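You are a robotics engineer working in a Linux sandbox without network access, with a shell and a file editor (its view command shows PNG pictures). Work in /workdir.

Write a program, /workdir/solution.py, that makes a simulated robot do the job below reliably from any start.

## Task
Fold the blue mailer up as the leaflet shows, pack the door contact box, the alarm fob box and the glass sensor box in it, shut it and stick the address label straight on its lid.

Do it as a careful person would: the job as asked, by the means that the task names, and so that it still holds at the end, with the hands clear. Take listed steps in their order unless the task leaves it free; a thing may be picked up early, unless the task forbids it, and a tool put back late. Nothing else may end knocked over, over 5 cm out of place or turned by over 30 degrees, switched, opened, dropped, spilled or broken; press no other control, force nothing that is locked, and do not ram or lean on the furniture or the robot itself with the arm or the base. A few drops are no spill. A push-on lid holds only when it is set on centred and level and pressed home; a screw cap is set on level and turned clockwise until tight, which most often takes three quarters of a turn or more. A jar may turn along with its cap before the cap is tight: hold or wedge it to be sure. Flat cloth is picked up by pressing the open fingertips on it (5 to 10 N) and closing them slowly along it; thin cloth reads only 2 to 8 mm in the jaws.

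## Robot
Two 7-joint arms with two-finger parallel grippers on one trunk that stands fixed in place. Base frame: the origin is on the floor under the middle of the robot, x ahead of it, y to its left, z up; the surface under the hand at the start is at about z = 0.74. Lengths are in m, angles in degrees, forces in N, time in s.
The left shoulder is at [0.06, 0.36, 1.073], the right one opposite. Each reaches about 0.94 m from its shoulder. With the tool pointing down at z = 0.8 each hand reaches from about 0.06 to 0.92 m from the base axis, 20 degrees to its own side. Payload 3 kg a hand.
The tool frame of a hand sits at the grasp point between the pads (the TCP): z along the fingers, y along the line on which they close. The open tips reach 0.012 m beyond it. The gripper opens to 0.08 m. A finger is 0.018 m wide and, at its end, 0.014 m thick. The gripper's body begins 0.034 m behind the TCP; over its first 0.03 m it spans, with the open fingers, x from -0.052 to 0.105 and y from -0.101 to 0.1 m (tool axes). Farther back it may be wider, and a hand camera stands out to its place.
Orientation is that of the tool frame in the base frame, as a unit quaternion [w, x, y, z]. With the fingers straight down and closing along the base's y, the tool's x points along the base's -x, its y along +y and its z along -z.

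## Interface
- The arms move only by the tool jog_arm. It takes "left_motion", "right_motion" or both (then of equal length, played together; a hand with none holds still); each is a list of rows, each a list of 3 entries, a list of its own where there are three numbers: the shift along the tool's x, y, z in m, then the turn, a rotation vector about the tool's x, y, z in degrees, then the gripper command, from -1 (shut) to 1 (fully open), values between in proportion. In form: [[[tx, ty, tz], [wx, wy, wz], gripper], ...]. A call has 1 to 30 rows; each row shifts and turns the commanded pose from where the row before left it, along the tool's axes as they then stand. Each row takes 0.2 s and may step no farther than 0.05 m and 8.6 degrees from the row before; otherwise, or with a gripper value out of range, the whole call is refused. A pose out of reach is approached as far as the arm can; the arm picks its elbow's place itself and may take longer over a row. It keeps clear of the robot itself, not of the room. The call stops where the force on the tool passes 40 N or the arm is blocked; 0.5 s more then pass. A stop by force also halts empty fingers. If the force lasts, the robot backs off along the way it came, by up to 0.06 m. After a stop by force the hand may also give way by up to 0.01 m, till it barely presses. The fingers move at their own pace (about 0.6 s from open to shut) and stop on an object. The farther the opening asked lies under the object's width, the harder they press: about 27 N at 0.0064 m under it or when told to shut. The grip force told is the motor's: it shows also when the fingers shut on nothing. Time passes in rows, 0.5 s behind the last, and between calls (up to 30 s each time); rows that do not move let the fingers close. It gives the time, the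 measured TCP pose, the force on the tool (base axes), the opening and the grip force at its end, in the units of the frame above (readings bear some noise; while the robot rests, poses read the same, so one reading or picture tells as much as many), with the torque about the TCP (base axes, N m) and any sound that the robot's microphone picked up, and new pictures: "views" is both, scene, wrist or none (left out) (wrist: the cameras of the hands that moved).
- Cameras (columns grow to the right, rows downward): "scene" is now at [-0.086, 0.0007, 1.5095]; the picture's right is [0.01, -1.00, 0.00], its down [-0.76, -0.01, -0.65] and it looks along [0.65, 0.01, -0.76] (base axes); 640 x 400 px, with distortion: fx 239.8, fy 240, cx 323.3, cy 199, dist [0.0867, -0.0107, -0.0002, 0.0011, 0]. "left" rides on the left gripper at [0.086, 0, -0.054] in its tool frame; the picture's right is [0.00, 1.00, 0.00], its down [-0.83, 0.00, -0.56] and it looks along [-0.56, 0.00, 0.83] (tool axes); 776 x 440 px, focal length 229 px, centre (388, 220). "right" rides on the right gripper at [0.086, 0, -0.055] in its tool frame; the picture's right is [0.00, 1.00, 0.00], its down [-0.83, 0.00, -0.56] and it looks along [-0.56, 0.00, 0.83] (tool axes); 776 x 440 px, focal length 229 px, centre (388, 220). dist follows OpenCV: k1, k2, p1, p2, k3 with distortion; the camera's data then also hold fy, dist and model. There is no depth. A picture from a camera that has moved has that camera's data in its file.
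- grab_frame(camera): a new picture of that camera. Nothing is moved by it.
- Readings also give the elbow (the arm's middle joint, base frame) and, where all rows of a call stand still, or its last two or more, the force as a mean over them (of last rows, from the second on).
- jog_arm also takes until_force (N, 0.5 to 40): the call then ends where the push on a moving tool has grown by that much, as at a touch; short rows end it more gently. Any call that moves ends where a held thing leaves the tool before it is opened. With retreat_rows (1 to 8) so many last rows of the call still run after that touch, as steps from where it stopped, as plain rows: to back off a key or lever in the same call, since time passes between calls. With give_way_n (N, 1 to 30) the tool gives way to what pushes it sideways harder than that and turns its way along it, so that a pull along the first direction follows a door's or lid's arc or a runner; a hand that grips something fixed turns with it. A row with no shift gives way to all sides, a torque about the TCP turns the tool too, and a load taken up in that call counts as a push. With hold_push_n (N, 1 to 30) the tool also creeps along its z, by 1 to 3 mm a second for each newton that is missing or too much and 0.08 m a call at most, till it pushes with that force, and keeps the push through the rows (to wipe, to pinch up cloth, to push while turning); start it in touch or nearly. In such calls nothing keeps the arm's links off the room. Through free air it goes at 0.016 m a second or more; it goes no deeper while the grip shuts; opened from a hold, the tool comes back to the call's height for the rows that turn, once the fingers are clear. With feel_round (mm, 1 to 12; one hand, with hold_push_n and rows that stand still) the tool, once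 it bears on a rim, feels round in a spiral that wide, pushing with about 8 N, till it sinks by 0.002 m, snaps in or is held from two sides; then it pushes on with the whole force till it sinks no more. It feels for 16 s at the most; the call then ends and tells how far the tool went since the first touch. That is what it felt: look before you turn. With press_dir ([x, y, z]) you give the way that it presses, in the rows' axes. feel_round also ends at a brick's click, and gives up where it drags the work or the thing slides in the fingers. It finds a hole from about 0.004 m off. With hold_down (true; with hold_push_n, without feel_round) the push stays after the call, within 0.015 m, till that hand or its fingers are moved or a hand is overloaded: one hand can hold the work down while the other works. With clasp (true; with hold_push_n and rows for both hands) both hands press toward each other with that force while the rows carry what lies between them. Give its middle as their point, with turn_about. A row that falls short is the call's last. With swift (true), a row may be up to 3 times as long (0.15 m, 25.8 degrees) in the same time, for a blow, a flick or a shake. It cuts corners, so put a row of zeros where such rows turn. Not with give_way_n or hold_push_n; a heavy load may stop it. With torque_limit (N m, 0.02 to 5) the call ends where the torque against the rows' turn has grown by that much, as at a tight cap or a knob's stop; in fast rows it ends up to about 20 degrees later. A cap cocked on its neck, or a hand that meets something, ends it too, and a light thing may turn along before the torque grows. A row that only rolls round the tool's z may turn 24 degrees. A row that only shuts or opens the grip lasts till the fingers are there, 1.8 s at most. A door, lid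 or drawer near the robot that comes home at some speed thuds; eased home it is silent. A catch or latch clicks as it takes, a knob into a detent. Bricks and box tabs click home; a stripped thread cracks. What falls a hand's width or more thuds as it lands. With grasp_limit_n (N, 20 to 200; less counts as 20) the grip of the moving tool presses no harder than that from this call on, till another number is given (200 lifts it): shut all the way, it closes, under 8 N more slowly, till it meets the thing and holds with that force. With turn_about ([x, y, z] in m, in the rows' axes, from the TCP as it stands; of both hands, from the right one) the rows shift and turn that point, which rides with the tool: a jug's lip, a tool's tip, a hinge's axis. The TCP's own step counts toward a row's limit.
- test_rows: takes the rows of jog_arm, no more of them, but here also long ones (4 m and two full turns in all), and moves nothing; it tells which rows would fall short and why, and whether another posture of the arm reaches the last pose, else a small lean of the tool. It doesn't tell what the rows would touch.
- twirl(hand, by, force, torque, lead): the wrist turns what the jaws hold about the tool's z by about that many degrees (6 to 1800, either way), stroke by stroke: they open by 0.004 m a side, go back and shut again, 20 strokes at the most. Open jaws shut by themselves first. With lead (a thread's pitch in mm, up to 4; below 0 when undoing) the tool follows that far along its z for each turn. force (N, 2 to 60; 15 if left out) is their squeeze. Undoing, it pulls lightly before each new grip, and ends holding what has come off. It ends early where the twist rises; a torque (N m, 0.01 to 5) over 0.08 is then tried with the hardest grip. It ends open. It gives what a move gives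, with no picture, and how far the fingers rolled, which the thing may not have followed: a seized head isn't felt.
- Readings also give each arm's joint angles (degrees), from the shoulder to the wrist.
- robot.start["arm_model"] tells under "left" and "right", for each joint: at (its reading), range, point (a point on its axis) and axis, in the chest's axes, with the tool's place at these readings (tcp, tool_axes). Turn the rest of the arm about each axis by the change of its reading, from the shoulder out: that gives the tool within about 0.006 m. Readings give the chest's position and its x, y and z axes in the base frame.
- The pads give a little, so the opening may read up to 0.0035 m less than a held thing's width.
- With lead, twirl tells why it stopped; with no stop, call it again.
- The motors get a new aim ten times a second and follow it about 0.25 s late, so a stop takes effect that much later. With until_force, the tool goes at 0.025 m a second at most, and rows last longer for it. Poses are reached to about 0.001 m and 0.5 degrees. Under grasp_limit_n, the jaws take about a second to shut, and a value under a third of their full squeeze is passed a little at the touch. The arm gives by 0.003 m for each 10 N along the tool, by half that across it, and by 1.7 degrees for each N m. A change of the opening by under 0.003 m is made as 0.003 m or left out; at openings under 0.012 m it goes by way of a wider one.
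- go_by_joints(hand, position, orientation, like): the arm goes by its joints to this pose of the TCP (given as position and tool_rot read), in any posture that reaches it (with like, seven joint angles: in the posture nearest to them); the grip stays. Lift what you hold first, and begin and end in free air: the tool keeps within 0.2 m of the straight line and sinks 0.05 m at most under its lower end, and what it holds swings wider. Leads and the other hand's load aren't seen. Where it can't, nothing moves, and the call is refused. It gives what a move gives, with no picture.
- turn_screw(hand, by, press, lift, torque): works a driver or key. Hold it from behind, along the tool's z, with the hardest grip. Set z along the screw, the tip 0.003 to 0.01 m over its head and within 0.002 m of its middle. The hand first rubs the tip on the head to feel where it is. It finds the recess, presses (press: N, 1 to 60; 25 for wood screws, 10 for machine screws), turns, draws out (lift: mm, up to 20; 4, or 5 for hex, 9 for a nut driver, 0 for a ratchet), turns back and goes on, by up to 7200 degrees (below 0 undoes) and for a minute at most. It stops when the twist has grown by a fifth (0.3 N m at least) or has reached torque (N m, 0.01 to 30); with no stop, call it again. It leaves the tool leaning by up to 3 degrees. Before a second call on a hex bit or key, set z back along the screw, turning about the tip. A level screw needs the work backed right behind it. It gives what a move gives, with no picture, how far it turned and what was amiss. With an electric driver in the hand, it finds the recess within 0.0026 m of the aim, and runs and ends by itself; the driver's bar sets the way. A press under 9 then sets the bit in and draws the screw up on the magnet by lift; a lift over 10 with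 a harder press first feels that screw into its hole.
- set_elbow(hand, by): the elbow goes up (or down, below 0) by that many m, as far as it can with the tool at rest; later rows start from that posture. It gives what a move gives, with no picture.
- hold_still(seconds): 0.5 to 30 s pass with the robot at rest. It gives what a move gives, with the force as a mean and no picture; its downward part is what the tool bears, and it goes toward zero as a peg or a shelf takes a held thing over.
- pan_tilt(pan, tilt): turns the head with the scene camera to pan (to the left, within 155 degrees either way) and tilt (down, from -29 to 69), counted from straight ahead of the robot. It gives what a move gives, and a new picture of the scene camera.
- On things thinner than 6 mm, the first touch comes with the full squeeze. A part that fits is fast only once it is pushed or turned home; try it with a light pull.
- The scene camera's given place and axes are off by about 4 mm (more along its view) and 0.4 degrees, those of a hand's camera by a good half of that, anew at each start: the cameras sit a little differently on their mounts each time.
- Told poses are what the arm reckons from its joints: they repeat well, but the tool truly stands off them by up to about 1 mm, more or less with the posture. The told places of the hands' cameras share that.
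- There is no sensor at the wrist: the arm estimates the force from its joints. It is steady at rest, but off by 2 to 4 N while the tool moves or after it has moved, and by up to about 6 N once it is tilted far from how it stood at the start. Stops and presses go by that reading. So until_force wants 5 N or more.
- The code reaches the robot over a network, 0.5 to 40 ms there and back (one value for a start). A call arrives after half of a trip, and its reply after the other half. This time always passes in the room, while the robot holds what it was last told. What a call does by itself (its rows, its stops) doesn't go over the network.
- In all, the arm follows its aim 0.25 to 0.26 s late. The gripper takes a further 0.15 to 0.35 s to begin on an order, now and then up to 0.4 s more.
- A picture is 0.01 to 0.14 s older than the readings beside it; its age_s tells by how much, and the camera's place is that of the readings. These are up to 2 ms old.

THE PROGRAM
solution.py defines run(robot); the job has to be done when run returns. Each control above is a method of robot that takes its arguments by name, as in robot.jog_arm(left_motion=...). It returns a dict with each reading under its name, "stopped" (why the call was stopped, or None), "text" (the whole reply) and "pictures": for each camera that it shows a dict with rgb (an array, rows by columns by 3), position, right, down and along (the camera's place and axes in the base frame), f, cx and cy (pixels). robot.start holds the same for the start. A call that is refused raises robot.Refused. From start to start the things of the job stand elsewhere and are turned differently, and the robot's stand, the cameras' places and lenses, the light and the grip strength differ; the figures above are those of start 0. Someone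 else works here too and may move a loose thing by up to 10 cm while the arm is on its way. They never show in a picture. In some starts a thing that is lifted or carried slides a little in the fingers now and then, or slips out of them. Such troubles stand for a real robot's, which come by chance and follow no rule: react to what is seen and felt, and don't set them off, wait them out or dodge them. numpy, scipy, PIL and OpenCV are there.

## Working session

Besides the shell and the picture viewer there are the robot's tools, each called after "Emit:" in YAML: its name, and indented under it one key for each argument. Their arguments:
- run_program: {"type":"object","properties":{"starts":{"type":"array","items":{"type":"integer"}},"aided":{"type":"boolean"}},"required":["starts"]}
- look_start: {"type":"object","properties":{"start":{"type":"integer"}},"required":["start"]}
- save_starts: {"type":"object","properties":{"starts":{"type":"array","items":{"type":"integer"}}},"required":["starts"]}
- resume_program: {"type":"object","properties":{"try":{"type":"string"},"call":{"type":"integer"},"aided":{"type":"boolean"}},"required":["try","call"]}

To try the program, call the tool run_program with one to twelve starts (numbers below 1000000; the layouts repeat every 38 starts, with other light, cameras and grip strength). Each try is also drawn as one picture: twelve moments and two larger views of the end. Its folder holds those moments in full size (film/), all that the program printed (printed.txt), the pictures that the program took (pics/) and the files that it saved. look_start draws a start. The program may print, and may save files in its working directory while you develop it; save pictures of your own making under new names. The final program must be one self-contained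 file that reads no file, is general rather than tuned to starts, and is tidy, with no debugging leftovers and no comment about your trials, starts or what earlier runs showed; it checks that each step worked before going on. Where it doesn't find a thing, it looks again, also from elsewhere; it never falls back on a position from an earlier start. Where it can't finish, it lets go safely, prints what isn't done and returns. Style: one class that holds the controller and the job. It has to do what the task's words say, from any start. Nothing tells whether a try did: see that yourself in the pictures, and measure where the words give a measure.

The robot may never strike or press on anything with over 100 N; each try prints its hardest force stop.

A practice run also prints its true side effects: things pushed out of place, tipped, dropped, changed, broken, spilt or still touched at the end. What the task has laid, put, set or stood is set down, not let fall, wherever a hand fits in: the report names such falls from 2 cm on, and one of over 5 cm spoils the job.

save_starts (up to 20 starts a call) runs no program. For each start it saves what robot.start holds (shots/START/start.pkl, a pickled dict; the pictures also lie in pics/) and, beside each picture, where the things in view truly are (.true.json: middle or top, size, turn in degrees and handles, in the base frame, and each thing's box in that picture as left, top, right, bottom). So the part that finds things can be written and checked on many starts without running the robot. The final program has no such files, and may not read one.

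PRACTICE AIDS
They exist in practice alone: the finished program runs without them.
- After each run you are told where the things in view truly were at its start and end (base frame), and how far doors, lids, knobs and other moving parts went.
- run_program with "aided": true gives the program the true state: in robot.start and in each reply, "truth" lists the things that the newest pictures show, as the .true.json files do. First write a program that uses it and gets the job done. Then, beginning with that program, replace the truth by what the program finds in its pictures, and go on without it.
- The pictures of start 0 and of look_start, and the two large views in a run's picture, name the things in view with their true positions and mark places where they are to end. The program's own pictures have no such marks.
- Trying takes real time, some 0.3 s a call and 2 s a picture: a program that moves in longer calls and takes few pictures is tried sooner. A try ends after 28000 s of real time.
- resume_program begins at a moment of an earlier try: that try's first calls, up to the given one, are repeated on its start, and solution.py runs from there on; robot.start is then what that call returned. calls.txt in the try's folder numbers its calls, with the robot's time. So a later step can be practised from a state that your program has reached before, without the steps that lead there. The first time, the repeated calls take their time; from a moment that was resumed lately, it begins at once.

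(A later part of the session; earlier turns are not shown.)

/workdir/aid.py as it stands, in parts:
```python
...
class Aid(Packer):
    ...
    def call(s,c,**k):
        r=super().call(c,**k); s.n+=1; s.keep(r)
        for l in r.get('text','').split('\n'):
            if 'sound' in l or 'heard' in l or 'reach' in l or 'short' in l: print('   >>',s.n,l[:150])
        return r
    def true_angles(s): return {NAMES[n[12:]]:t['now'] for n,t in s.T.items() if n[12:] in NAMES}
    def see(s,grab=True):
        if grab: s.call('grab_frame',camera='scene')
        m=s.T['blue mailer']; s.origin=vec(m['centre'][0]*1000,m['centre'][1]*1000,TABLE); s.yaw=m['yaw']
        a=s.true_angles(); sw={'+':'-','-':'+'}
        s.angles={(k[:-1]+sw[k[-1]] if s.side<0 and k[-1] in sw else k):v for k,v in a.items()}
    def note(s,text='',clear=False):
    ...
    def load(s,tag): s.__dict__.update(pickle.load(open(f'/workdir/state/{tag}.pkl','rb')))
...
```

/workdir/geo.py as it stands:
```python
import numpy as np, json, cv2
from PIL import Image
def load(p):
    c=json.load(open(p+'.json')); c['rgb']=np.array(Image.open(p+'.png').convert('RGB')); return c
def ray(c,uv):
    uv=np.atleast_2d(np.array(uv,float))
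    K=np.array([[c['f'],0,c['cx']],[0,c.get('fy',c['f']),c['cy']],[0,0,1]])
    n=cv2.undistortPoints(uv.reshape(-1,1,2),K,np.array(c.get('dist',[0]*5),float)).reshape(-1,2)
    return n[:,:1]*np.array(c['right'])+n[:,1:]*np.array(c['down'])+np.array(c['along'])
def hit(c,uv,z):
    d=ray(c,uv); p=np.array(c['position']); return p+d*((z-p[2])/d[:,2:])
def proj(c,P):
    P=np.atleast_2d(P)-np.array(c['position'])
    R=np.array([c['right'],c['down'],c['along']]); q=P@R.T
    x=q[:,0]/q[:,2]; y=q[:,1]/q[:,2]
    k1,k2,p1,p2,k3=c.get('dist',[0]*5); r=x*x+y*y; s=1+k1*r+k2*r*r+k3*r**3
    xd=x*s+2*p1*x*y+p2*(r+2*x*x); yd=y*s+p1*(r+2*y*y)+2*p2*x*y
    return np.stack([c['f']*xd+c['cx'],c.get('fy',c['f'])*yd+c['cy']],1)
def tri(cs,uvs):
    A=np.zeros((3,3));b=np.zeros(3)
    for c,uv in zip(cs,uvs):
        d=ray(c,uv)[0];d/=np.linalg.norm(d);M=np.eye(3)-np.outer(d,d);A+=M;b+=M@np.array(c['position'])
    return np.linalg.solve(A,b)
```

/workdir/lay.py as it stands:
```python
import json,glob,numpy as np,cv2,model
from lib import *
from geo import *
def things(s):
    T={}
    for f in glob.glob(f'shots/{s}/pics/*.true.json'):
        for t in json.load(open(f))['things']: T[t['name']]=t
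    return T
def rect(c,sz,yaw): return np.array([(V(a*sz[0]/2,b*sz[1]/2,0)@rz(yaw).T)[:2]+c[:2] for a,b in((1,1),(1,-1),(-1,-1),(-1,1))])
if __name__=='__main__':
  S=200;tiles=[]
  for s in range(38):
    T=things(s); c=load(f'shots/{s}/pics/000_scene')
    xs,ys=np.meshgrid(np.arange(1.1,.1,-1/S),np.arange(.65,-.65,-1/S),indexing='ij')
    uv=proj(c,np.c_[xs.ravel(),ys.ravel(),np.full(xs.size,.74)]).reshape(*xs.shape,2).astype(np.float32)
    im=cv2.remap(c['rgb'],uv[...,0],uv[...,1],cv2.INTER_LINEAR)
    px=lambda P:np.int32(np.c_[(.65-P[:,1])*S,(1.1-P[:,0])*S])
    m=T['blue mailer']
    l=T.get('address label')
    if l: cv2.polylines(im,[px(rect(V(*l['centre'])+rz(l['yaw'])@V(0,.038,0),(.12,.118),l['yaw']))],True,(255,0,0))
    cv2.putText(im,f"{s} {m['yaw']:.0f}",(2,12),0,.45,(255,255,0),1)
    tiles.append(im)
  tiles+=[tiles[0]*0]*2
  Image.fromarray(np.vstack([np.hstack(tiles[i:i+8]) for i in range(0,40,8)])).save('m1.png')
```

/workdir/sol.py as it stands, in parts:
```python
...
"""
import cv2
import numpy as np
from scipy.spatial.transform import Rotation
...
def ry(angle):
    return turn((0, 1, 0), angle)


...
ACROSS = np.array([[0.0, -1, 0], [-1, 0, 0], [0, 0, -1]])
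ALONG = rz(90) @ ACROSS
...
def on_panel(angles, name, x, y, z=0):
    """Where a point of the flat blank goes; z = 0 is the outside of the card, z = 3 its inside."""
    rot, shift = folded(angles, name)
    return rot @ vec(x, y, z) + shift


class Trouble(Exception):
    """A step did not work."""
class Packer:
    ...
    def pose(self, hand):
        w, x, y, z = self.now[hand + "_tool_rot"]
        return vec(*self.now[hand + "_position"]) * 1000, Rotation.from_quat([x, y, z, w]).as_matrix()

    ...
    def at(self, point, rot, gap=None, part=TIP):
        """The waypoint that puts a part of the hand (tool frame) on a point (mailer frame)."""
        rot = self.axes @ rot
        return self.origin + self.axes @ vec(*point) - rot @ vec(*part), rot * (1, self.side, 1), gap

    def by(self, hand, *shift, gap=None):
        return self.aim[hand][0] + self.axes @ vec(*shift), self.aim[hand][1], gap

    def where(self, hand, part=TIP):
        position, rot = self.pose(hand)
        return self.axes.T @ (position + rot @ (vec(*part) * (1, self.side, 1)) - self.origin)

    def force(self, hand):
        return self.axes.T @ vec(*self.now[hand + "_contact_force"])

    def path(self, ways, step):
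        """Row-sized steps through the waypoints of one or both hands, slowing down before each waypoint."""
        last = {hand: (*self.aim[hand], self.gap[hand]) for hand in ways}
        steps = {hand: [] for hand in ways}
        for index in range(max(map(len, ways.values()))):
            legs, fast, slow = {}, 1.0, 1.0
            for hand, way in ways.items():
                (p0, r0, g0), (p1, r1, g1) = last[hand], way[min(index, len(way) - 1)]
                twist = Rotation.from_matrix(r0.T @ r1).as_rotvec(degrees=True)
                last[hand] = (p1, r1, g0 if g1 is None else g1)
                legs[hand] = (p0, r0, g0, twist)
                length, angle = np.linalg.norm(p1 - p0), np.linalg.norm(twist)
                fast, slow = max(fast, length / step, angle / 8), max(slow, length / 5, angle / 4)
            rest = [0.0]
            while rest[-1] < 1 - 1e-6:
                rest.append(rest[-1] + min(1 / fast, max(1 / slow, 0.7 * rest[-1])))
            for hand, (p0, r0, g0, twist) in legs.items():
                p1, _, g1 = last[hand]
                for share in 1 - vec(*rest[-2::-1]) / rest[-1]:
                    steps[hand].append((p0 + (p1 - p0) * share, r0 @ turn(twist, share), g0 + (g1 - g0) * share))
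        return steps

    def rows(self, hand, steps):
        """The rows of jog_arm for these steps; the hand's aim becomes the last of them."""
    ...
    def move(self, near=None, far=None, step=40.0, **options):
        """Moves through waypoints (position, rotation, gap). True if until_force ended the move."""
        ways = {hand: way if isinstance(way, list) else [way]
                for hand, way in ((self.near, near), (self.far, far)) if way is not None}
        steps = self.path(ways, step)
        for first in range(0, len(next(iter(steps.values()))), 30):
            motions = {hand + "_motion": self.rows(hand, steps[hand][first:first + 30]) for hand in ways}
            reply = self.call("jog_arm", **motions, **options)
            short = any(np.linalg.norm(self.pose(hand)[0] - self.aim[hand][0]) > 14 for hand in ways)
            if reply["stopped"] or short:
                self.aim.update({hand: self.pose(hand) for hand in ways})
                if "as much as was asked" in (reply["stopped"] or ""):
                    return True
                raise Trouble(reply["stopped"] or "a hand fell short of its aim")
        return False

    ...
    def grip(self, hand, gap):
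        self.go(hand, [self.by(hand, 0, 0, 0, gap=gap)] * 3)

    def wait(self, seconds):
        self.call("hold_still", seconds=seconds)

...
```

View /workdir/start0/pics/000_scene.png

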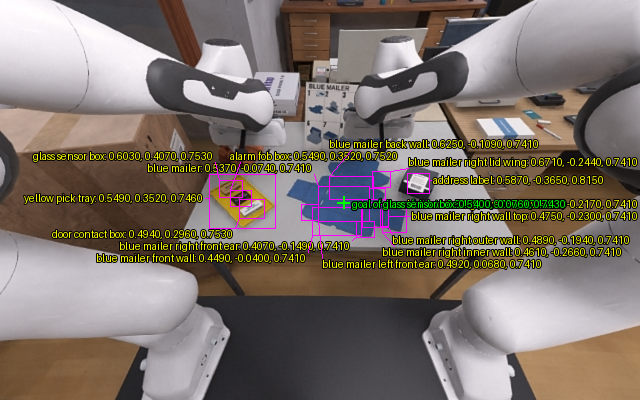

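View /workdir/runs/040_start37/film.png

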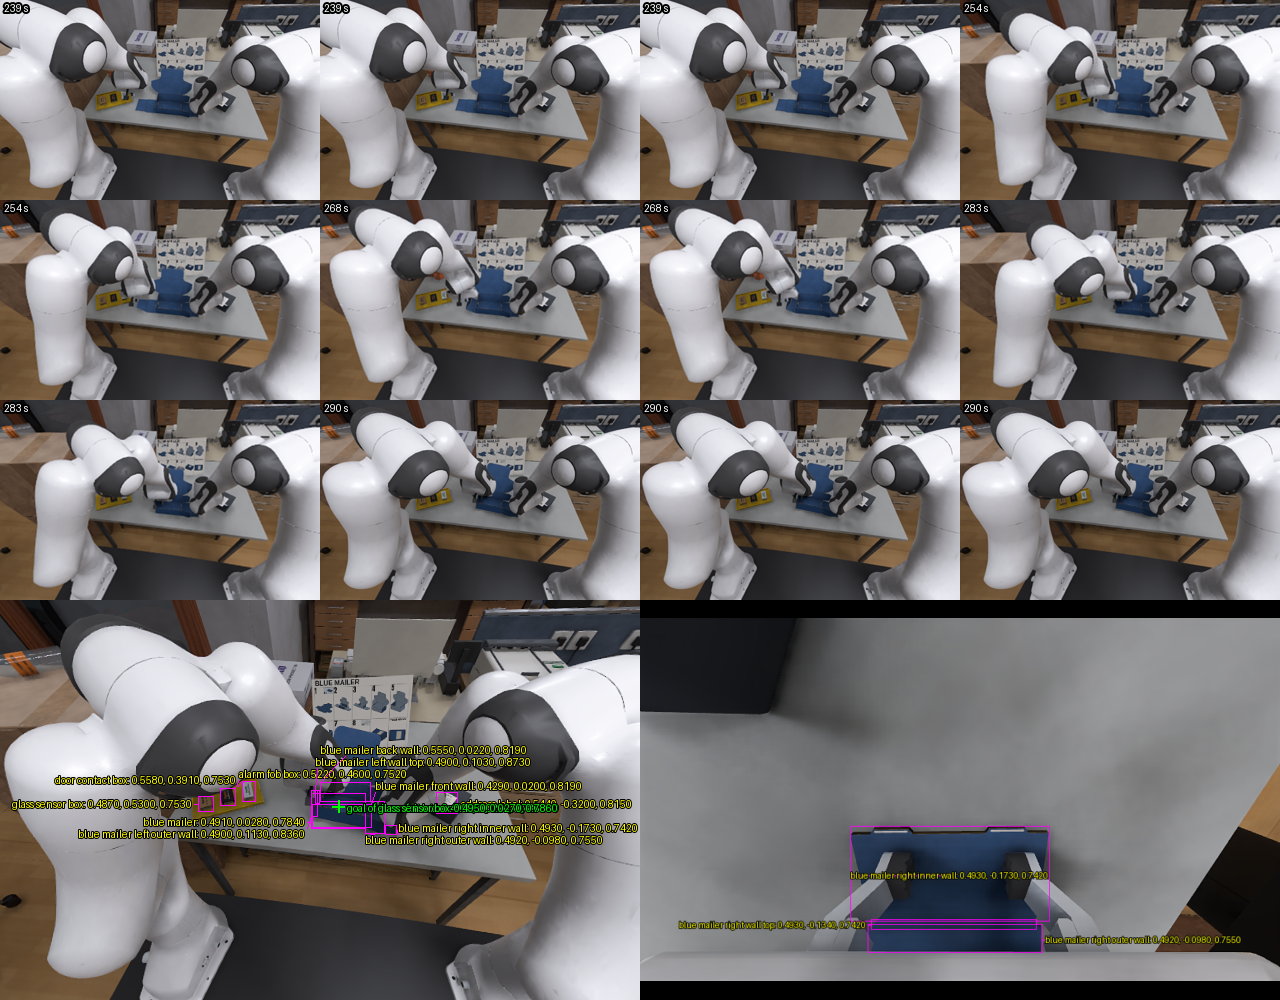

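```bash
cd /workdir && cat > solution.py <<'E'
import sys; sys.path.insert(0,'/workdir')
from aid import *
@main
def run(b):
    b.load('up1'); b.n=115; b.only='F B Lo Lt Li Lf Lb'
    b.aim[b.near]=b.pose(b.near); b.gap[b.near]=18; b.aim[b.far]=b.pose(b.far)
    b.move([b.at((89.8,0,33),ACROSS,12)]*3); b.note('loose')
    for z in (31,30,29,28,27,26,25,24):
        hit=b.move([b.at((89.8,0,z),ACROSS,12)]*2,until_force=20); b.note(str(z))
        if z==28: print(b.now['text']); print([k for k in b.now])
        if hit or b.force(b.near)[2]>20: break
    b.grip(b.near,0); b.note('pinch')
    b.grip(b.near,20); b.note('20')
    b.grip(b.near,60); b.note('60')
    b.move(b.by(b.near,0,0,10),step=3); b.note('up')
    b.call('grab_frame',camera=b.near)
E
```

```text
(no output)
```

Emit:
resume_program:
  try: "040_start37"
  call: 115
  aided: true

```text
start 37: the program ran to its end; ended at 287 s after 3 calls; force stops 0; side effects: post box right inner is still touched; post box left side is still touched; post box left inner is still touched; picture: runs/041_start37/film.png
truly, at the start (base frame, m): blue mailer middle [0.575, -0.014, 0.741], turned -118.0 degrees; door contact box middle [0.558, 0.391, 0.753], turned 24.0 degrees; blue mailer inside top [0.578, -0.016, 0.743], turned -118.0 degrees; alarm fob box middle [0.522, 0.46, 0.752], turned 27.0 degrees; glass sensor box middle [0.487, 0.53, 0.753], turned 30.0 degrees; address label middle [0.544, -0.32, 0.815], turned -125.0 degrees; yellow pick tray middle [0.522, 0.46, 0.746], turned 27.0 degrees; blue mailer right outer wall middle [0.514, -0.128, 0.741], turned to -0.0 degrees (shut 90.0, open 0.0); blue mailer right wall top middle [0.496, -0.162, 0.741], turned to 0.0 degrees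 (shut 90.0, open 0.0); blue mailer right front ear middle [0.438, -0.073, 0.741], turned to -0.0 degrees (shut 90.0, open 0.0); blue mailer right inner wall middle [0.478, -0.196, 0.741], turned to 0.0 degrees (shut 90.0, open 0.0); blue mailer right back ear middle [0.602, -0.161, 0.741], turned to 0.0 degrees (shut 90.0, open 0.0); blue mailer front wall middle [0.492, 0.03, 0.741], turned to 0.0 degrees (shut 90.0, open 0.0); blue mailer back wall middle [0.658, -0.059, 0.741], turned to -0.0 degrees (shut 90.0, open 0.0); blue mailer right lid wing middle [0.689, -0.198, 0.741], turned to 0.0 degrees (shut 90.0, open 0.0); blue mailer left front ear middle [0.547, 0.132, 0.741], turned to -0.0 degrees (shut 90.0, open 0.0)
truly, at the end (base frame, m): blue mailer middle [0.491, 0.029, 0.742], turned -89.0 degrees; door contact box middle [0.558, 0.391, 0.753], turned 24.0 degrees; blue mailer inside top [0.495, 0.029, 0.744], turned -89.0 degrees; alarm fob box middle [0.522, 0.46, 0.752], turned 27.0 degrees; glass sensor box middle [0.487, 0.53, 0.753], turned 30.0 degrees; address label middle [0.544, -0.32, 0.815], turned -125.0 degrees; blue mailer left inner wall middle [0.49, 0.115, 0.782], turned to 121.8 degrees (shut 90.0, open 0.0); blue mailer left outer wall middle [0.49, 0.123, 0.777], turned to 90.4 degrees (shut 90.0, open 0.0); blue mailer right inner wall middle [0.493, -0.177, 0.741], turned to 0.8 degrees (shut 90.0, open 0.0); blue mailer left wall top middle [0.49, 0.12, 0.815], turned to 54.0 degrees (shut 90.0, open 0.0); blue mailer left front ear middle [0.455, 0.119, 0.778], turned to 90.0 degrees (shut 90.0, open 0.0); blue mailer right wall top middle [0.493, -0.139, 0.742], turned to 0.6 degrees (shut 90.0, open 0.0); blue mailer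 right outer wall middle [0.492, -0.1, 0.742], turned to -1.8 degrees (shut 90.0, open 0.0); blue mailer front wall middle [0.429, 0.029, 0.777], turned to 85.8 degrees (shut 90.0, open 0.0); blue mailer back wall middle [0.555, 0.03, 0.778], turned to 81.5 degrees (shut 90.0, open 0.0); blue mailer right front ear middle [0.425, -0.087, 0.777], turned to -12.1 degrees (shut 90.0, open 0.0)
truly, parts that move: blue mailer right outer wall turns from 90 (shut) to 0 (open) degrees: -0 at the start, -1.8 to 0.1 on the way, -1.8 at the end; blue mailer right wall top turns from 90 (shut) to 0 (open) degrees: 0 at the start, -0.2 to 0.6 on the way, 0.6 at the end; blue mailer right front ear turns from 90 (shut) to 0 (open) degrees: -0 at the start, -12.2 to -0 on the way, -12.1 at the end; blue mailer right inner wall turns from 90 (shut) to 0 (open) degrees: 0 at the start, 0 to 0.8 on the way, 0.8 at the end; blue mailer right back ear turns from 90 (shut) to 0 (open) degrees: 0 at the start, -12.6 to 0 on the way, -12.6 at the end; blue mailer front wall turns from 90 (shut) to 0 (open) degrees: 0 at the start, 0 to 85.8 on the way, 85.8 at the end; blue mailer back wall turns from 90 (shut) to 0 (open) degrees: -0 at the start, -0 to 81.5 on the way, 81.5 at the end; blue mailer right lid wing turns from 90 (shut) to 0 (open) degrees: 0 at the start, 0 to 0 on the way, 0 at the end
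TROUBLE stopped in row 4 (left hand): the held thing left the tool; the commanded pose is now the measured one [50, 7, 200]
at c116 [F86 B82 Lo90 Lt54 Li122 Lf90 Lb90] M[-1 -1 2]+1/1 l[88.4 -1 31.3] f[-2 0 -1] w12 r[-223.8 -3.8 4.8] f[0 -1 19] w50
   ~ l.body/Lt 0, l.body/Li 0, l.tip+/Lo 1, l.tip+/Lf 4, l.tip+/Lb 4, l.tip-/Li -1, r.tip+/tab 3, r.tip+/Ri 3, r.tip-/tab 3, r.tip-/Ri 3 l[68,30,-33,135,40,25,1] r[40,27,-16,139,-9,20,-55]
```

```bash
cd /workdir && python3 - <<'E'
s=open('sol.py').read()
s=s.replace('''        steps = {hand: [] for hand in ways}
        for index''','''        steps, heading = {hand: [] for hand in ways}, []
        for index''')
s=s.replace('''            for hand, (p0, r0, g0, twist) in legs.items():''','''            heading += [index] * (len(rest) - 1)
            for hand, (p0, r0, g0, twist) in legs.items():''')
s=s.replace('''        return steps

''','''        return steps, heading

''')
s=s.replace('''        steps = self.path(ways, step)
        for first in range(0, len(next(iter(steps.values()))), 30):''','''        steps, heading = self.path(ways, step)
        for first in range(0, len(heading), 30):''')
s=s.replace('''                raise Trouble(reply["stopped"] or "a hand fell short of its aim")
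''','''                if "left the tool" in (reply["stopped"] or ""):
                    index = heading[first + int(re.search(r"row (\\d+)", reply["stopped"])[1]) - 1]
                    rest = [ways[hand][min(index, len(ways[hand]) - 1):] if hand in ways else None
                            for hand in (self.near, self.far)]
                    return self.move(*rest, step, **options)
                raise Trouble(reply["stopped"] or "a hand fell short of its aim")
''')
s=s.replace('import cv2\n','import re\n\nimport cv2\n')
open('sol.py','w').write(s)
E
sed -i 's/89.8,0,33/89.8,0,34/' solution.py
```

```text
(no output)
```

Emit:
resume_program:
  try: "040_start37"
  call: 115
  aided: true

```text
start 37: the program ran to its end; ended at 301 s after 15 calls; force stops 0; side effects: post box right inner is still touched; post box left inner is still touched; picture: runs/042_start37/film.png
truly, at the start (base frame, m): blue mailer middle [0.575, -0.014, 0.741], turned -118.0 degrees; door contact box middle [0.558, 0.391, 0.753], turned 24.0 degrees; blue mailer inside top [0.578, -0.016, 0.743], turned -118.0 degrees; alarm fob box middle [0.522, 0.46, 0.752], turned 27.0 degrees; glass sensor box middle [0.487, 0.53, 0.753], turned 30.0 degrees; address label middle [0.544, -0.32, 0.815], turned -125.0 degrees; yellow pick tray middle [0.522, 0.46, 0.746], turned 27.0 degrees; blue mailer right outer wall middle [0.514, -0.128, 0.741], turned to -0.0 degrees (shut 90.0, open 0.0); blue mailer right wall top middle [0.496, -0.162, 0.741], turned to 0.0 degrees (shut 90.0, open 0.0); blue mailer right front ear middle [0.438, -0.073, 0.741], turned to -0.0 degrees (shut 90.0, open 0.0); blue mailer right inner wall middle [0.478, -0.196,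 0.741], turned to 0.0 degrees (shut 90.0, open 0.0); blue mailer right back ear middle [0.602, -0.161, 0.741], turned to 0.0 degrees (shut 90.0, open 0.0); blue mailer front wall middle [0.492, 0.03, 0.741], turned to 0.0 degrees (shut 90.0, open 0.0); blue mailer back wall middle [0.658, -0.059, 0.741], turned to -0.0 degrees (shut 90.0, open 0.0); blue mailer right lid wing middle [0.689, -0.198, 0.741], turned to 0.0 degrees (shut 90.0, open 0.0); blue mailer left front ear middle [0.547, 0.132, 0.741], turned to -0.0 degrees (shut 90.0, open 0.0)
truly, at the end (base frame, m): blue mailer middle [0.491, 0.03, 0.742], turned -89.0 degrees; door contact box middle [0.558, 0.391, 0.753], turned 24.0 degrees; blue mailer inside top [0.495, 0.03, 0.743], turned -89.0 degrees; alarm fob box middle [0.522, 0.46, 0.752], turned 27.0 degrees; glass sensor box middle [0.487, 0.53, 0.753], turned 30.0 degrees; address label middle [0.544, -0.32, 0.815], turned -125.0 degrees; blue mailer left outer wall middle [0.491, 0.124, 0.777], turned to 88.3 degrees (shut 90.0, open 0.0); blue mailer left inner wall middle [0.491, 0.101, 0.788], turned to 99.8 degrees (shut 90.0, open 0.0); blue mailer right inner wall middle [0.493, -0.176, 0.741], turned to 0.1 degrees (shut 90.0, open 0.0); blue mailer left wall top middle [0.491, 0.123, 0.815], turned to 48.4 degrees (shut 90.0, open 0.0); blue mailer left front ear middle [0.455, 0.119, 0.778], turned to 90.0 degrees (shut 90.0, open 0.0); blue mailer right wall top middle [0.493, -0.138, 0.741], turned to -0.1 degrees (shut 90.0, open 0.0); blue mailer right outer wall middle [0.493, -0.099, 0.742], turned to 0.0 degrees (shut 90.0, open 0.0); blue mailer back wall middle [0.555, 0.03, 0.777], turned to 81.9 degrees (shut 90.0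, open 0.0); blue mailer front wall middle [0.43, 0.029, 0.777], turned to 85.8 degrees (shut 90.0, open 0.0); blue mailer right front ear middle [0.425, -0.086, 0.775], turned to -12.1 degrees (shut 90.0, open 0.0)
truly, parts that move: blue mailer right outer wall turns from 90 (shut) to 0 (open) degrees: -0 at the start, -1.8 to -0 on the way, 0 at the end; blue mailer right wall top turns from 90 (shut) to 0 (open) degrees: 0 at the start, -0.1 to 0.7 on the way, -0.1 at the end; blue mailer right front ear turns from 90 (shut) to 0 (open) degrees: -0 at the start, -12.1 to -0 on the way, -12.1 at the end; blue mailer right inner wall turns from 90 (shut) to 0 (open) degrees: 0 at the start, 0 to 1.1 on the way, 0.1 at the end; blue mailer right back ear turns from 90 (shut) to 0 (open) degrees: 0 at the start, 0 to 0 on the way, 0 at the end; blue mailer front wall turns from 90 (shut) to 0 (open) degrees: 0 at the start, 0 to 85.9 on the way, 85.8 at the end; blue mailer back wall turns from 90 (shut) to 0 (open) degrees: -0 at the start, -0 to 81.9 on the way, 81.9 at the end; blue mailer right lid wing turns from 90 (shut) to 0 (open) degrees: 0 at the start, 0 to 0 on the way, 0 at the end
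88?] M[0 -1 2]+1/0 l[89.1 -0.6 31.1] f[-3 -2 3] w11 r[-223.4 -3.7 4.8] f[1 0 19] w50
29 c120 [F86 B82 Lo90 Lt56 Li121 Lf90 Lb88?] M[0 -1 2]+1/0 l[89.1 -0.5 31.1] f[-2 -2 6] w11
28 c121 [F86 B82 Lo90 Lt56 Li120 Lf90 Lb88?] M[0 -1 2]+1/0 l[89.1 -0.3 31] f[-2 -3 8] w11
clock: 290.9
left_position: [0.4916, 0.1191, 0.783]
left_tool_rot: [0.003, 0.002, 1.0, 0.0]
left_contact_force: [-3.3, -1.6, 8.2]
left_ft_torque: [-0.11, 0.03, 0.09]
left_width: 0.0111
left_grip_force: 2.2
left_joint angles: [67.6, 30.2, -33.0, 134.6, 40.5, 24.6, 0.3]
left_elbow: [0.185, 0.1751, 1.311]
right_position: [0.4883, -0.191, 0.7566]
right_tool_rot: [-0.069, -0.702, 0.705, -0.071]
right_contact_force: [-0.2, 0.6, 18.9]
right_still pressing with: 20
right_ft_torque: [0.05, -0.01, 0.06]
right_width: 0.0505
right_grip_force: 0.1
right_joint angles: [40.2, 27.3, -15.7, 139.1, -9.3, 19.7, -54.9]
right_elbow: [0.2389, -0.2381, 1.3169]
left joints allow a turn about the tool's z of: [280.0, -130.0]
chest position: [-0.0002, 0.0001, 1.073]
chest axes: [[1.0, 0.0, 0.0005], [0.0, 1.0, 0.0], [-0.0005, 0.0, 1.0]]
head pan, tilt: [6.9, 49.6]
['stopped', 'text', 'clock', 'left_position', 'left_tool_rot', 'left_contact_force', 'left_ft_torque', 'left_width', 'left_grip_force', 'left_joint angles', 'left_elbow', 'right_position', 'right_tool_rot', 'right_contact_force', 'right_still pressing with', 'right_ft_torque', 'right_width', 'right_grip_force', 'right_joint angles', 'right_elbow', "left joints allow a turn about the tool's z of", 'chest position', 'chest axes', 'head pan, tilt', 'truth', 'pictures', 'arm_model', 'left_mean force', 'right_mean force', 'stopped in row 4 (left hand)']
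27 c122 [F86 B82 Lo90 Lt56 Li120 Lf90 Lb88?] M[0 -1 2]+1/0 l[89.1 -0.2 31] f[-1 -1 10] w11
26 c123 [F86 B82 Lo90 Lt57 Li120 Lf90 Lb88?] M[0 -1 2]+1/0 l[89.1 -0.2 30.9] f[-1 -2 13] w11
25 c124 [F86 B82 Lo90 Lt57 Li119 Lf90 Lb88?] M[0 -1 2]+1/0 l[89.1 -0.2 30.9] f[0 -3 16] w11
24 c125 [F86 B82 Lo90 Lt58 Li118 Lf90 Lb88?] M[0 -1 2]+1/0 l[89.1 -0.1 30.8] f[0 -4 18] w11
pinch c126 [F86 B82 Lo90 Lt60 Li120 Lf90 Lb88?] M[0 0 2]+0/0 l[89.8 0.3 30.7] f[2 -5 20] w9 r[-223.4 -3.8 4.8] f[-1 0 21] w50
20 c127 [F86 B82 Lo90 Lt55 Li117 Lf90 Lb88?] M[0 -1 2]+1/0 l[89.7 0.7 31.1] f[0 1 3] w20 r[-223.3 -3.8 4.7] f[-1 -1 22] w50
60 c128 [F86 B82 Lo90 Lt51 Li99 Lf90 Lb88?] M[0 -1 2]+1/0 l[90 0.5 31.3] f[0 1 4] w60
up c129 [F86 B82 Lo88 Lt48 Li100 Lf90 Lb88?] M[0 -1 2]+1/0 l[90.4 -0.1 34.3] f[1 0 0] w60 r[-223.3 -3.8 4.8] f[-1 0 19] w50
```

```bash
cd /workdir && cat > solution.py <<'E'
import sys; sys.path.insert(0,'/workdir')
from aid import *
@main
def run(b):
    b.load('up1'); b.n=115; b.only='F B Lo Lt Li'
    b.aim[b.near]=b.pose(b.near); b.gap[b.near]=18; b.aim[b.far]=b.pose(b.far)
    b.move([b.at((89.8,0,34),ACROSS,10)]*3); b.note('loose')
    for z in (26,24,22,21,20,19,18,17):
        hit=b.move([b.at((89.8,0,z),ACROSS,10)]*3); b.note(str(z))
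        if hit or b.force(b.near)[2]>35.5: break
    b.wait(2); b.note('wait')
    b.grip(b.near,0); b.note('pinch')
    b.move([b.at((89.8,0,33),ACROSS,0)]*3); b.note('relief')
    b.grip(b.near,20); b.note('20')
    b.grip(b.near,60); b.note('60')
    b.move(b.by(b.near,0,0,10),step=3); b.note('up')
    b.call('grab_frame',camera=b.near)
E
```

```text
(no output)
```

Emit:
resume_program:
  try: "040_start37"
  call: 115
  aided: true

```text
start 37: the program ran to its end; ended at 307 s after 17 calls; force stops 0; side effects: post box right inner is still touched; post box left inner is still touched; picture: runs/043_start37/film.png
truly, at the start (base frame, m): blue mailer middle [0.575, -0.014, 0.741], turned -118.0 degrees; door contact box middle [0.558, 0.391, 0.753], turned 24.0 degrees; blue mailer inside top [0.578, -0.016, 0.743], turned -118.0 degrees; alarm fob box middle [0.522, 0.46, 0.752], turned 27.0 degrees; glass sensor box middle [0.487, 0.53, 0.753], turned 30.0 degrees; address label middle [0.544, -0.32, 0.815], turned -125.0 degrees; yellow pick tray middle [0.522, 0.46, 0.746], turned 27.0 degrees; blue mailer right outer wall middle [0.514, -0.128, 0.741], turned to -0.0 degrees (shut 90.0, open 0.0); blue mailer right wall top middle [0.496, -0.162, 0.741], turned to 0.0 degrees (shut 90.0, open 0.0); blue mailer right front ear middle [0.438, -0.073, 0.741], turned to -0.0 degrees (shut 90.0, open 0.0); blue mailer right inner wall middle [0.478, -0.196, 0.741], turned to 0.0 degrees (shut 90.0, open 0.0); blue mailer right back ear middle [0.602, -0.161, 0.741], turned to 0.0 degrees (shut 90.0, open 0.0); blue mailer front wall middle [0.492, 0.03, 0.741], turned to 0.0 degrees (shut 90.0, open 0.0); blue mailer back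 wall middle [0.658, -0.059, 0.741], turned to -0.0 degrees (shut 90.0, open 0.0); blue mailer right lid wing middle [0.689, -0.198, 0.741], turned to 0.0 degrees (shut 90.0, open 0.0); blue mailer left front ear middle [0.547, 0.132, 0.741], turned to -0.0 degrees (shut 90.0, open 0.0)
truly, at the end (base frame, m): blue mailer middle [0.492, 0.03, 0.742], turned -90.0 degrees; door contact box middle [0.558, 0.391, 0.753], turned 24.0 degrees; blue mailer inside top [0.496, 0.03, 0.743], turned -90.0 degrees; alarm fob box middle [0.522, 0.46, 0.752], turned 27.0 degrees; glass sensor box middle [0.487, 0.53, 0.753], turned 30.0 degrees; address label middle [0.544, -0.32, 0.815], turned -125.0 degrees; blue mailer left wall top middle [0.491, 0.124, 0.815], turned to 49.6 degrees (shut 90.0, open 0.0); blue mailer left outer wall middle [0.491, 0.125, 0.777], turned to 87.1 degrees (shut 90.0, open 0.0); blue mailer right inner wall middle [0.493, -0.176, 0.741], turned to 0.1 degrees (shut 90.0, open 0.0); blue mailer left inner wall middle [0.491, 0.098, 0.791], turned to 90.8 degrees (shut 90.0, open 0.0); blue mailer left front ear middle [0.456, 0.12, 0.778], turned to 89.5 degrees (shut 90.0, open 0.0); blue mailer right wall top middle [0.493, -0.138, 0.741], turned to -0.1 degrees (shut 90.0, open 0.0); blue mailer right outer wall middle [0.493, -0.099, 0.742], turned to -0.1 degrees (shut 90.0, open 0.0); blue mailer back wall middle [0.555, 0.03, 0.777], turned to 82.7 degrees (shut 90.0, open 0.0); blue mailer front wall middle [0.43, 0.029, 0.777], turned to 85.8 degrees (shut 90.0, open 0.0); blue mailer right front ear middle [0.425, -0.086, 0.775], turned to -12.1 degrees (shut 90.0, open 0.0)
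truly, parts that move: blue mailer right outer wall turns from 90 (shut) to 0 (open) degrees: -0 at the start, -2 to -0 on the way, -0.1 at the end; blue mailer right wall top turns from 90 (shut) to 0 (open) degrees: 0 at the start, -0.1 to 0.8 on the way, -0.1 at the end; blue mailer right front ear turns from 90 (shut) to 0 (open) degrees: -0 at the start, -12.1 to -0 on the way, -12.1 at the end; blue mailer right inner wall turns from 90 (shut) to 0 (open) degrees: 0 at the start, 0 to 1.2 on the way, 0.1 at the end; blue mailer right back ear turns from 90 (shut) to 0 (open) degrees: 0 at the start, 0 to 0 on the way, 0 at the end; blue mailer front wall turns from 90 (shut) to 0 (open) degrees: 0 at the start, 0 to 85.9 on the way, 85.8 at the end; blue mailer back wall turns from 90 (shut) to 0 (open) degrees: -0 at the start, -0 to 82.8 on the way, 82.7 at the end; blue mailer right lid wing turns from 90 (shut) to 0 (open) degrees: 0 at the start, 0 to 0 on the way, 0 at the end
loose c117 [F86 B82 Lo90 Lt57 Li121] M[0 -1 4]+0/0 l[89.5 -0.5 33.2] f[-4 -1 -2] w10 r[-223.5 -3.8 4.8] f[1 -1 19] w50
26 c118 [F86 B82 Lo90 Lt58 Li120] M[0 0 2]+0/0 l[89.3 0.1 30.8] f[-2 -2 12] w10 r[-223.5 -3.7 4.8] f[1 0 19] w50
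24 c119 [F86 B82 Lo90 Lt61 Li117] M[0 0 2]+0/0 l[89.2 0.1 30.5] f[0 -4 18] w10
22 c120 [F86 B82 Lo90 Lt63 Li115] M[0 0 2]+0/0 l[89.2 0.2 30.3] f[1 -5 21] w10
21 c121 [F86 B82 Lo90 Lt66 Li112] M[0 0 2]+0/0 l[88.9 0.3 29.9] f[1 -6 24] w11 r[-223.5 -3.8 4.8] f[-1 0 21] w50
20 c122 [F86 B82 Lo90 Lt68 Li110] M[0 0 2]+0/0 l[88.8 0.3 29.7] f[1 -7 26] w11
19 c123 [F86 B83 Lo90 Lt69 Li108] M[0 0 2]+0/0 l[88.7 0.4 29.5] f[2 -8 30] w11
18 c124 [F86 B83 Lo90 Lt70 Li108] M[0 0 2]+0/0 l[88.7 0.4 29.5] f[2 -8 33] w11
17 c125 [F86 B83 Lo90 Lt70 Li108] M[0 0 2]+0/0 l[88.7 0.5 29.5] f[3 -9 35] w11
wait c126 [F86 B83 Lo90 Lt70 Li108] M[0 0 2]+0/0 l[88.7 0.6 29.5] f[3 -9 35] w11
pinch c127 [F86 B83 Lo90 Lt70 Li108] M[0 0 2]+0/0 l[89.2 0.8 29.5] f[1 -8 34] w10 r[-223.5 -3.7 4.8] f[-1 1 21] w50
relief c128 [F86 B83 Lo90 Lt70 Li111] M[0 0 4]+0/0 l[89.8 0.2 33.3] f[-1 0 -1] w9 r[-223.3 -3.7 4.8] f[-1 0 20] w50
20 c129 [F86 B83 Lo90 Lt62 Li111] M[0 0 3]+0/0 l[90.5 -0.2 33.2] f[-1 0 -1] w20
60 c130 [F86 B83 Lo88 Lt52 Li96] M[0 0 2]+0/0 l[90.2 -0.4 33.8] f[-1 1 1] w60
up c131 [F86 B83 Lo87 Lt50 Li91] M[0 0 2]+0/0 l[89.8 -0.2 44.5] f[-1 -1 0] w60
```

```bash
cd /workdir && cat > solution.py <<'E'
import sys; sys.path.insert(0,'/workdir')
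from aid import *
@main
def run(b):
    b.load('up1'); b.n=115; b.only='Lo Lt Li'
    def say(t):
        a=b.true_angles(); o,p,i=a['outer-'],a['top-'],a['inner-']
        print(t,o,p,i,'foot',np.round(on_panel({'outer+':o,'top+':p,'inner+':i},'inner+',241,0,1.5),1),np.round(b.where(b.near),1),np.round(b.force(b.near)),b.now['left_width'],b.now['left_grip_force'])
    b.aim[b.near]=b.pose(b.near); b.gap[b.near]=18; b.aim[b.far]=b.pose(b.far)
    b.gap[b.near]=8
    b.move([b.at((89.8,0,34),ACROSS,8)]*5); say('loose')
    for z in (26,24,22,21,20,19,18,17):
        hit=b.move([b.at((89.8,0,z),ACROSS,8)]*3); say(str(z))
        if hit or b.force(b.near)[2]>34: break
    b.grip(b.near,0); say('pinch')
    for dx in (2,4,-2,0):
        b.move([b.at((89.8+dx,0,z+1),ACROSS,0)]*3); say(dx)
    b.move([b.at((89.8,0,33),ACROSS,0)]*3); say('relief')
    b.grip(b.near,20); say('20')
    b.grip(b.near,60); say('60')
    b.move(b.by(b.near,0,0,10),step=3); say('up')
E
```

```text
(no output)
```

Emit:
resume_program:
  try: "040_start37"
  call: 115
  aided: true

```text
start 37: the program ran to its end; ended at 306 s after 16 calls; force stops 0; side effects: post box right inner is still touched; post box left inner is still touched; picture: runs/044_start37/film.png
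truly, at the start (base frame, m): blue mailer middle [0.575, -0.014, 0.741], turned -118.0 degrees; door contact box middle [0.558, 0.391, 0.753], turned 24.0 degrees; blue mailer inside top [0.578, -0.016, 0.743], turned -118.0 degrees; alarm fob box middle [0.522, 0.46, 0.752], turned 27.0 degrees; glass sensor box middle [0.487, 0.53, 0.753], turned 30.0 degrees; address label middle [0.544, -0.32, 0.815], turned -125.0 degrees; yellow pick tray middle [0.522, 0.46, 0.746], turned 27.0 degrees; blue mailer right outer wall middle [0.514, -0.128, 0.741], turned to -0.0 degrees (shut 90.0, open 0.0); blue mailer right wall top middle [0.496, -0.162, 0.741], turned to 0.0 degrees (shut 90.0, open 0.0); blue mailer right front ear middle [0.438, -0.073, 0.741], turned to -0.0 degrees (shut 90.0, open 0.0); blue mailer right inner wall middle [0.478, -0.196, 0.741], turned to 0.0 degrees (shut 90.0, open 0.0); blue mailer right back ear middle [0.602, -0.161, 0.741], turned to 0.0 degrees (shut 90.0, open 0.0); blue mailer front wall middle [0.492, 0.03, 0.741], turned to 0.0 degrees (shut 90.0, open 0.0); blue mailer back wall middle [0.658, -0.059, 0.741], turned to -0.0 degrees (shut 90.0, open 0.0); blue mailer right lid wing middle [0.689, -0.198, 0.741], turned to 0.0 degrees (shut 90.0, open 0.0); blue mailer left front ear middle [0.547, 0.132, 0.741], turned to -0.0 degrees (shut 90.0, open 0.0)
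truly, at the end (base frame, m): blue mailer middle [0.491, 0.029, 0.742], turned -89.0 degrees; door contact box middle [0.558, 0.391, 0.753], turned 24.0 degrees; blue mailer inside top [0.495, 0.029, 0.743], turned -89.0 degrees; alarm fob box middle [0.522, 0.46, 0.752], turned 27.0 degrees; glass sensor box middle [0.487, 0.53, 0.753], turned 30.0 degrees; address label middle [0.544, -0.32, 0.815], turned -125.0 degrees; blue mailer left outer wall middle [0.49, 0.124, 0.777], turned to 87.6 degrees (shut 90.0, open 0.0); blue mailer right inner wall middle [0.493, -0.177, 0.741], turned to 0.1 degrees (shut 90.0, open 0.0); blue mailer left wall top middle [0.49, 0.123, 0.815], turned to 51.3 degrees (shut 90.0, open 0.0); blue mailer left inner wall middle [0.49, 0.099, 0.789], turned to 92.9 degrees (shut 90.0, open 0.0); blue mailer left front ear middle [0.455, 0.119, 0.777], turned to 89.5 degrees (shut 90.0, open 0.0); blue mailer right wall top middle [0.493, -0.138, 0.741], turned to -0.1 degrees (shut 90.0, open 0.0); blue mailer right outer wall middle [0.492, -0.1, 0.742], turned to -0.0 degrees (shut 90.0, open 0.0); blue mailer back wall middle [0.554, 0.03, 0.777], turned to 82.6 degrees (shut 90.0, open 0.0); blue mailer front wall middle [0.429, 0.029, 0.777], turned to 85.8 degrees (shut 90.0, open 0.0); blue mailer right front ear middle [0.425, -0.087, 0.775], turned to -12.1 degrees (shut 90.0, open 0.0)
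truly, parts that move: blue mailer right outer wall turns from 90 (shut) to 0 (open) degrees: -0 at the start, -3.2 to -0 on the way, -0 at the end; blue mailer right wall top turns from 90 (shut) to 0 (open) degrees: 0 at the start, -0.1 to 0.8 on the way, -0.1 at the end; blue mailer right front ear turns from 90 (shut) to 0 (open) degrees: -0 at the start, -12.1 to -0 on the way, -12.1 at the end; blue mailer right inner wall turns from 90 (shut) to 0 (open) degrees: 0 at the start, 0 to 1.5 on the way, 0.1 at the end; blue mailer right back ear turns from 90 (shut) to 0 (open) degrees: 0 at the start, 0 to 0 on the way, 0 at the end; blue mailer front wall turns from 90 (shut) to 0 (open) degrees: 0 at the start, 0 to 85.9 on the way, 85.8 at the end; blue mailer back wall turns from 90 (shut) to 0 (open) degrees: -0 at the start, -0 to 82.8 on the way, 82.6 at the end; blue mailer right lid wing turns from 90 (shut) to 0 (open) degrees: 0 at the start, 0 to 0 on the way, 0 at the end
loose 90.4 59.0 120.5 foot [86.7  0.   6.2] [89.6 -0.9 31.8] [-6.  1. -0.] 0.0092 7.1
26 90.3 60.3 119.3 foot [86.8  0.   6. ] [89.5 -0.5 30.8] [-1. -4. 18.] 0.0092 6.9
24 90.3 60.9 118.7 foot [86.7  0.   6. ] [89.5 -0.2 30.7] [ 0. -6. 24.] 0.0092 7.0
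22 90.2 62.9 116.8 foot [86.8  0.   5.8] [89.5 -0.1 30.5] [ 1. -7. 29.] 0.0092 7.1
21 90.2 64.7 115.2 foot [86.9  0.   5.6] [89.5  0.  30.3] [ 1. -8. 32.] 0.0092 7.9
20 90.1 66.2 113.7 foot [86.8  0.   5.4] [89.4 -0.1 30. ] [ 1. -8. 32.] 0.0092 7.7
19 90.0 68.9 111.1 foot [86.9  0.   5.1] [89.4  0.  29.7] [ 1. -9. 35.] 0.0095 8.1
pinch 90.0 70.7 109.4 foot [86.9  0.   4.9] [89.6  0.1 29.5] [ 1. -9. 36.] 0.0092 38.2
2 89.9 70.7 109.4 foot [86.9  0.   5. ] [89.7  0.1 29.5] [-3. -7. 30.] 0.0092 38.5
4 89.9 70.8 109.3 foot [86.9  0.   4.9] [89.9  0.2 29.5] [-7. -5. 29.] 0.0092 37.9
-2 90.0 70.8 109.3 foot [86.9  0.   4.9] [89.5  0.3 29.5] [ 5. -7. 32.] 0.0092 38.0
0 90.0 70.9 109.2 foot [86.9  0.   4.9] [89.3  0.3 29.5] [ 1. -3. 33.] 0.0092 37.9
relief 89.9 71.0 109.1 foot [86.9  0.   4.9] [89.3 -0.6 30.3] [-4.  1. -0.] 0.0092 38.2
20 89.7 64.6 108.9 foot [79.2  0.   6.1] [90.3 -0.9 30.4] [-1.  0. -1.] 0.0205 0.7
60 88.3 55.8 95.0 foot [53.9  0.  16.6] [90.6 -1.1 31.3] [1. 1. 2.] 0.0605 0.0
up 87.6 51.3 92.9 foot [47.8  0.  22.1] [90.3 -0.9 40.9] [-0.  1. -2.] 0.0605 0.1
```

```bash
cd /workdir && python3 - <<'E'
import lay,json
T=lay.things(37)
for n,t in T.items():
    if 'left' in n or n=='blue mailer' or 'inside' in n: print(json.dumps(t)[:330])
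E
cat > solution.py <<'E'
import sys; sys.path.insert(0,'/workdir')
from aid import *
@main
def run(b):
    b.load('up1'); b.only='Lo Lt Li'
    CAM=(86,0,-54)
    b.move(b.at((200,0,110),ALONG,80))
    b.move([b.at((260,0,140),ALONG,80,CAM),b.at((260,0,85),ALONG,80,CAM)]); b.call('grab_frame',camera=b.near); b.note('tabs')
    b.move([b.at((260,0,150),ALONG,80,CAM),b.at((130,0,150),ALONG,80,CAM),b.at((130,0,110),ALONG,80,CAM)]); b.call('grab_frame',camera=b.near); b.note('slots',True)
    b.see(); print(b.origin,b.yaw)
E
```

```text
{"name": "blue mailer", "centre": [0.575, -0.014, 0.741], "size": [0.186, 0.118, 0.003], "yaw": -118.0, "tilt": 0, "foot_top_z": [0.74, 0.743], "box": [78, 115, 222, 227]}
{"name": "blue mailer inside", "top": [0.578, -0.016, 0.743], "size": [0.142, 0.091], "yaw": -118.0}
{"name": "blue mailer left front ear", "centre": [0.547, 0.132, 0.741], "handles": [[0.56, 0.148, 0.741]], "moves": "turns", "axis": [0.88, -0.47, 0.0], "pivot": [0.533, 0.11, 0.741], "now": -0.0, "shut_open": [90.0, 0.0], "box": [220, 135, 262, 186]}
```

```bash
cd /workdir && cat > solution.py <<'E'
import sys; sys.path.insert(0,'/workdir')
from aid import *
@main
def run(b):
    b.load('up1'); b.only='Lo Lt Li'
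    CAM=(86,0,-54)
    b.move(b.at((240,-30,110),ALONG,40))
    b.move([b.at((270,-30,140),ALONG,40,CAM),b.at((270,-30,78),ALONG,40,CAM)]); b.call('grab_frame',camera=b.near); b.note('tabs')
    R=ry(-25)@ALONG
    b.move([b.at((270,-35,170),ALONG,20,CAM),b.at((95,-35,170),ALONG,20,CAM),b.at((100,-35,100),ALONG,20,CAM)]); b.call('grab_frame',camera=b.near); b.note('slots',True)
    b.see(); print(b.origin,b.yaw)
    for n,t in b.T.items():
        if 'left' in n and 'wall' in n: print(t)
E
```

```text
(no output)
```

Emit:
resume_program:
  try: "038_start37"
  call: 94
  aided: true

```text
start 37: the program ran to its end; ended at 251 s after 6 calls; force stops 0; side effects: post box right inner is still touched; picture: runs/045_start37/film.png
truly, at the start (base frame, m): blue mailer middle [0.575, -0.014, 0.741], turned -118.0 degrees; door contact box middle [0.558, 0.391, 0.753], turned 24.0 degrees; blue mailer inside top [0.578, -0.016, 0.743], turned -118.0 degrees; alarm fob box middle [0.522, 0.46, 0.752], turned 27.0 degrees; glass sensor box middle [0.487, 0.53, 0.753], turned 30.0 degrees; address label middle [0.544, -0.32, 0.815], turned -125.0 degrees; yellow pick tray middle [0.522, 0.46, 0.746], turned 27.0 degrees; blue mailer right outer wall middle [0.514, -0.128, 0.741], turned to -0.0 degrees (shut 90.0, open 0.0); blue mailer right wall top middle [0.496, -0.162, 0.741], turned to 0.0 degrees (shut 90.0, open 0.0); blue mailer right front ear middle [0.438, -0.073, 0.741], turned to -0.0 degrees (shut 90.0, open 0.0); blue mailer right inner wall middle [0.478, -0.196, 0.741], turned to 0.0 degrees (shut 90.0, open 0.0); blue mailer right back ear middle [0.602, -0.161, 0.741], turned to 0.0 degrees (shut 90.0, open 0.0);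 blue mailer front wall middle [0.492, 0.03, 0.741], turned to 0.0 degrees (shut 90.0, open 0.0); blue mailer back wall middle [0.658, -0.059, 0.741], turned to -0.0 degrees (shut 90.0, open 0.0); blue mailer right lid wing middle [0.689, -0.198, 0.741], turned to 0.0 degrees (shut 90.0, open 0.0); blue mailer left front ear middle [0.547, 0.132, 0.741], turned to -0.0 degrees (shut 90.0, open 0.0)
truly, at the end (base frame, m): blue mailer middle [0.492, 0.03, 0.742], turned -90.0 degrees; blue mailer inside top [0.496, 0.03, 0.743], turned -90.0 degrees; glass sensor box middle [0.487, 0.53, 0.753], turned 30.0 degrees; address label middle [0.544, -0.32, 0.815], turned -125.0 degrees; blue mailer right inner wall middle [0.493, -0.176, 0.741], turned to 0.2 degrees (shut 90.0, open 0.0); blue mailer front wall middle [0.426, 0.03, 0.776], turned to 79.0 degrees (shut 90.0, open 0.0); blue mailer right wall top middle [0.493, -0.138, 0.741], turned to -0.2 degrees (shut 90.0, open 0.0); blue mailer left front ear middle [0.452, 0.118, 0.78], turned to 94.5 degrees (shut 90.0, open 0.0); blue mailer right outer wall middle [0.493, -0.099, 0.742], turned to 0.0 degrees (shut 90.0, open 0.0); blue mailer back wall middle [0.557, 0.031, 0.777], turned to 80.8 degrees (shut 90.0, open 0.0); blue mailer left back ear middle [0.53, 0.121, 0.779], turned to 88.0 degrees (shut 90.0, open 0.0); blue mailer right front ear middle [0.422, -0.086, 0.774], turned to -12.2 degrees (shut 90.0, open 0.0); blue mailer left outer wall middle [0.491, 0.159, 0.742], turned to 0.1 degrees (shut 90.0, open 0.0); blue mailer right back ear middle [0.563, -0.085, 0.774], turned to -12.6 degrees (shut 90.0, open 0.0); blue mailer lid middle [0.589, 0.031, 0.863], turned to -18.4 degrees (shut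 90.0, open 0.0); blue mailer left wall top middle [0.491, 0.198, 0.742], turned to 0.3 degrees (shut 90.0, open 0.0)
truly, parts that move: blue mailer right outer wall turns from 90 (shut) to 0 (open) degrees: -0 at the start, -0 to -0 on the way, 0 at the end; blue mailer right wall top turns from 90 (shut) to 0 (open) degrees: 0 at the start, -0.2 to 0 on the way, -0.2 at the end; blue mailer right front ear turns from 90 (shut) to 0 (open) degrees: -0 at the start, -12.2 to -0 on the way, -12.2 at the end; blue mailer right inner wall turns from 90 (shut) to 0 (open) degrees: 0 at the start, 0 to 0.2 on the way, 0.2 at the end; blue mailer right back ear turns from 90 (shut) to 0 (open) degrees: 0 at the start, -12.6 to 0 on the way, -12.6 at the end; blue mailer front wall turns from 90 (shut) to 0 (open) degrees: 0 at the start, 0 to 79 on the way, 79 at the end; blue mailer back wall turns from 90 (shut) to 0 (open) degrees: -0 at the start, -0 to 80.8 on the way, 80.8 at the end; blue mailer right lid wing turns from 90 (shut) to 0 (open) degrees: 0 at the start, 0 to 0 on the way, 0 at the end
tabs c97 [] M[0 0 2]+0/0 l[183.4 -30.1 11.6] f[1 0 1] w41
slots c99 [] M[0 0 2]+0/0 l[13.6 -35.1 34] f[0 0 0] w21
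   ~ l.tip-/F 4, l.fin-/F 1, l.root-/F -0, r.tip+/tab 3, r.tip+/Ri 0, r.tip-/tab 3, r.tip-/Ri 0 l[69,29,-26,133,32,24,-74] r[40,27,-16,139,-9,20,-55]
[492.  30. 740.] -90.0
{'name': 'blue mailer left outer wall', 'centre': [0.491, 0.159, 0.742], 'moves': 'turns', 'axis': [1.0, 0.01, 0.0], 'pivot': [0.491, 0.123, 0.742], 'now': 0.1, 'shut_open': [90.0, 0.0]}
{'name': 'blue mailer left wall top', 'centre': [0.491, 0.198, 0.742], 'moves': 'turns', 'axis': [1.0, 0.01, 0.0], 'pivot': [0.491, 0.194, 0.742], 'now': 0.3, 'shut_open': [90.0, 0.0]}
{'name': 'blue mailer left inner wall', 'centre': [0.491, 0.236, 0.742], 'handles': [[0.49, 0.264, 0.742]], 'moves': 'turns', 'axis': [1.0, 0.01, 0.0], 'pivot': [0.491, 0.201, 0.742], 'now': 0.1, 'shut_open': [90.0, 0.0]}
```

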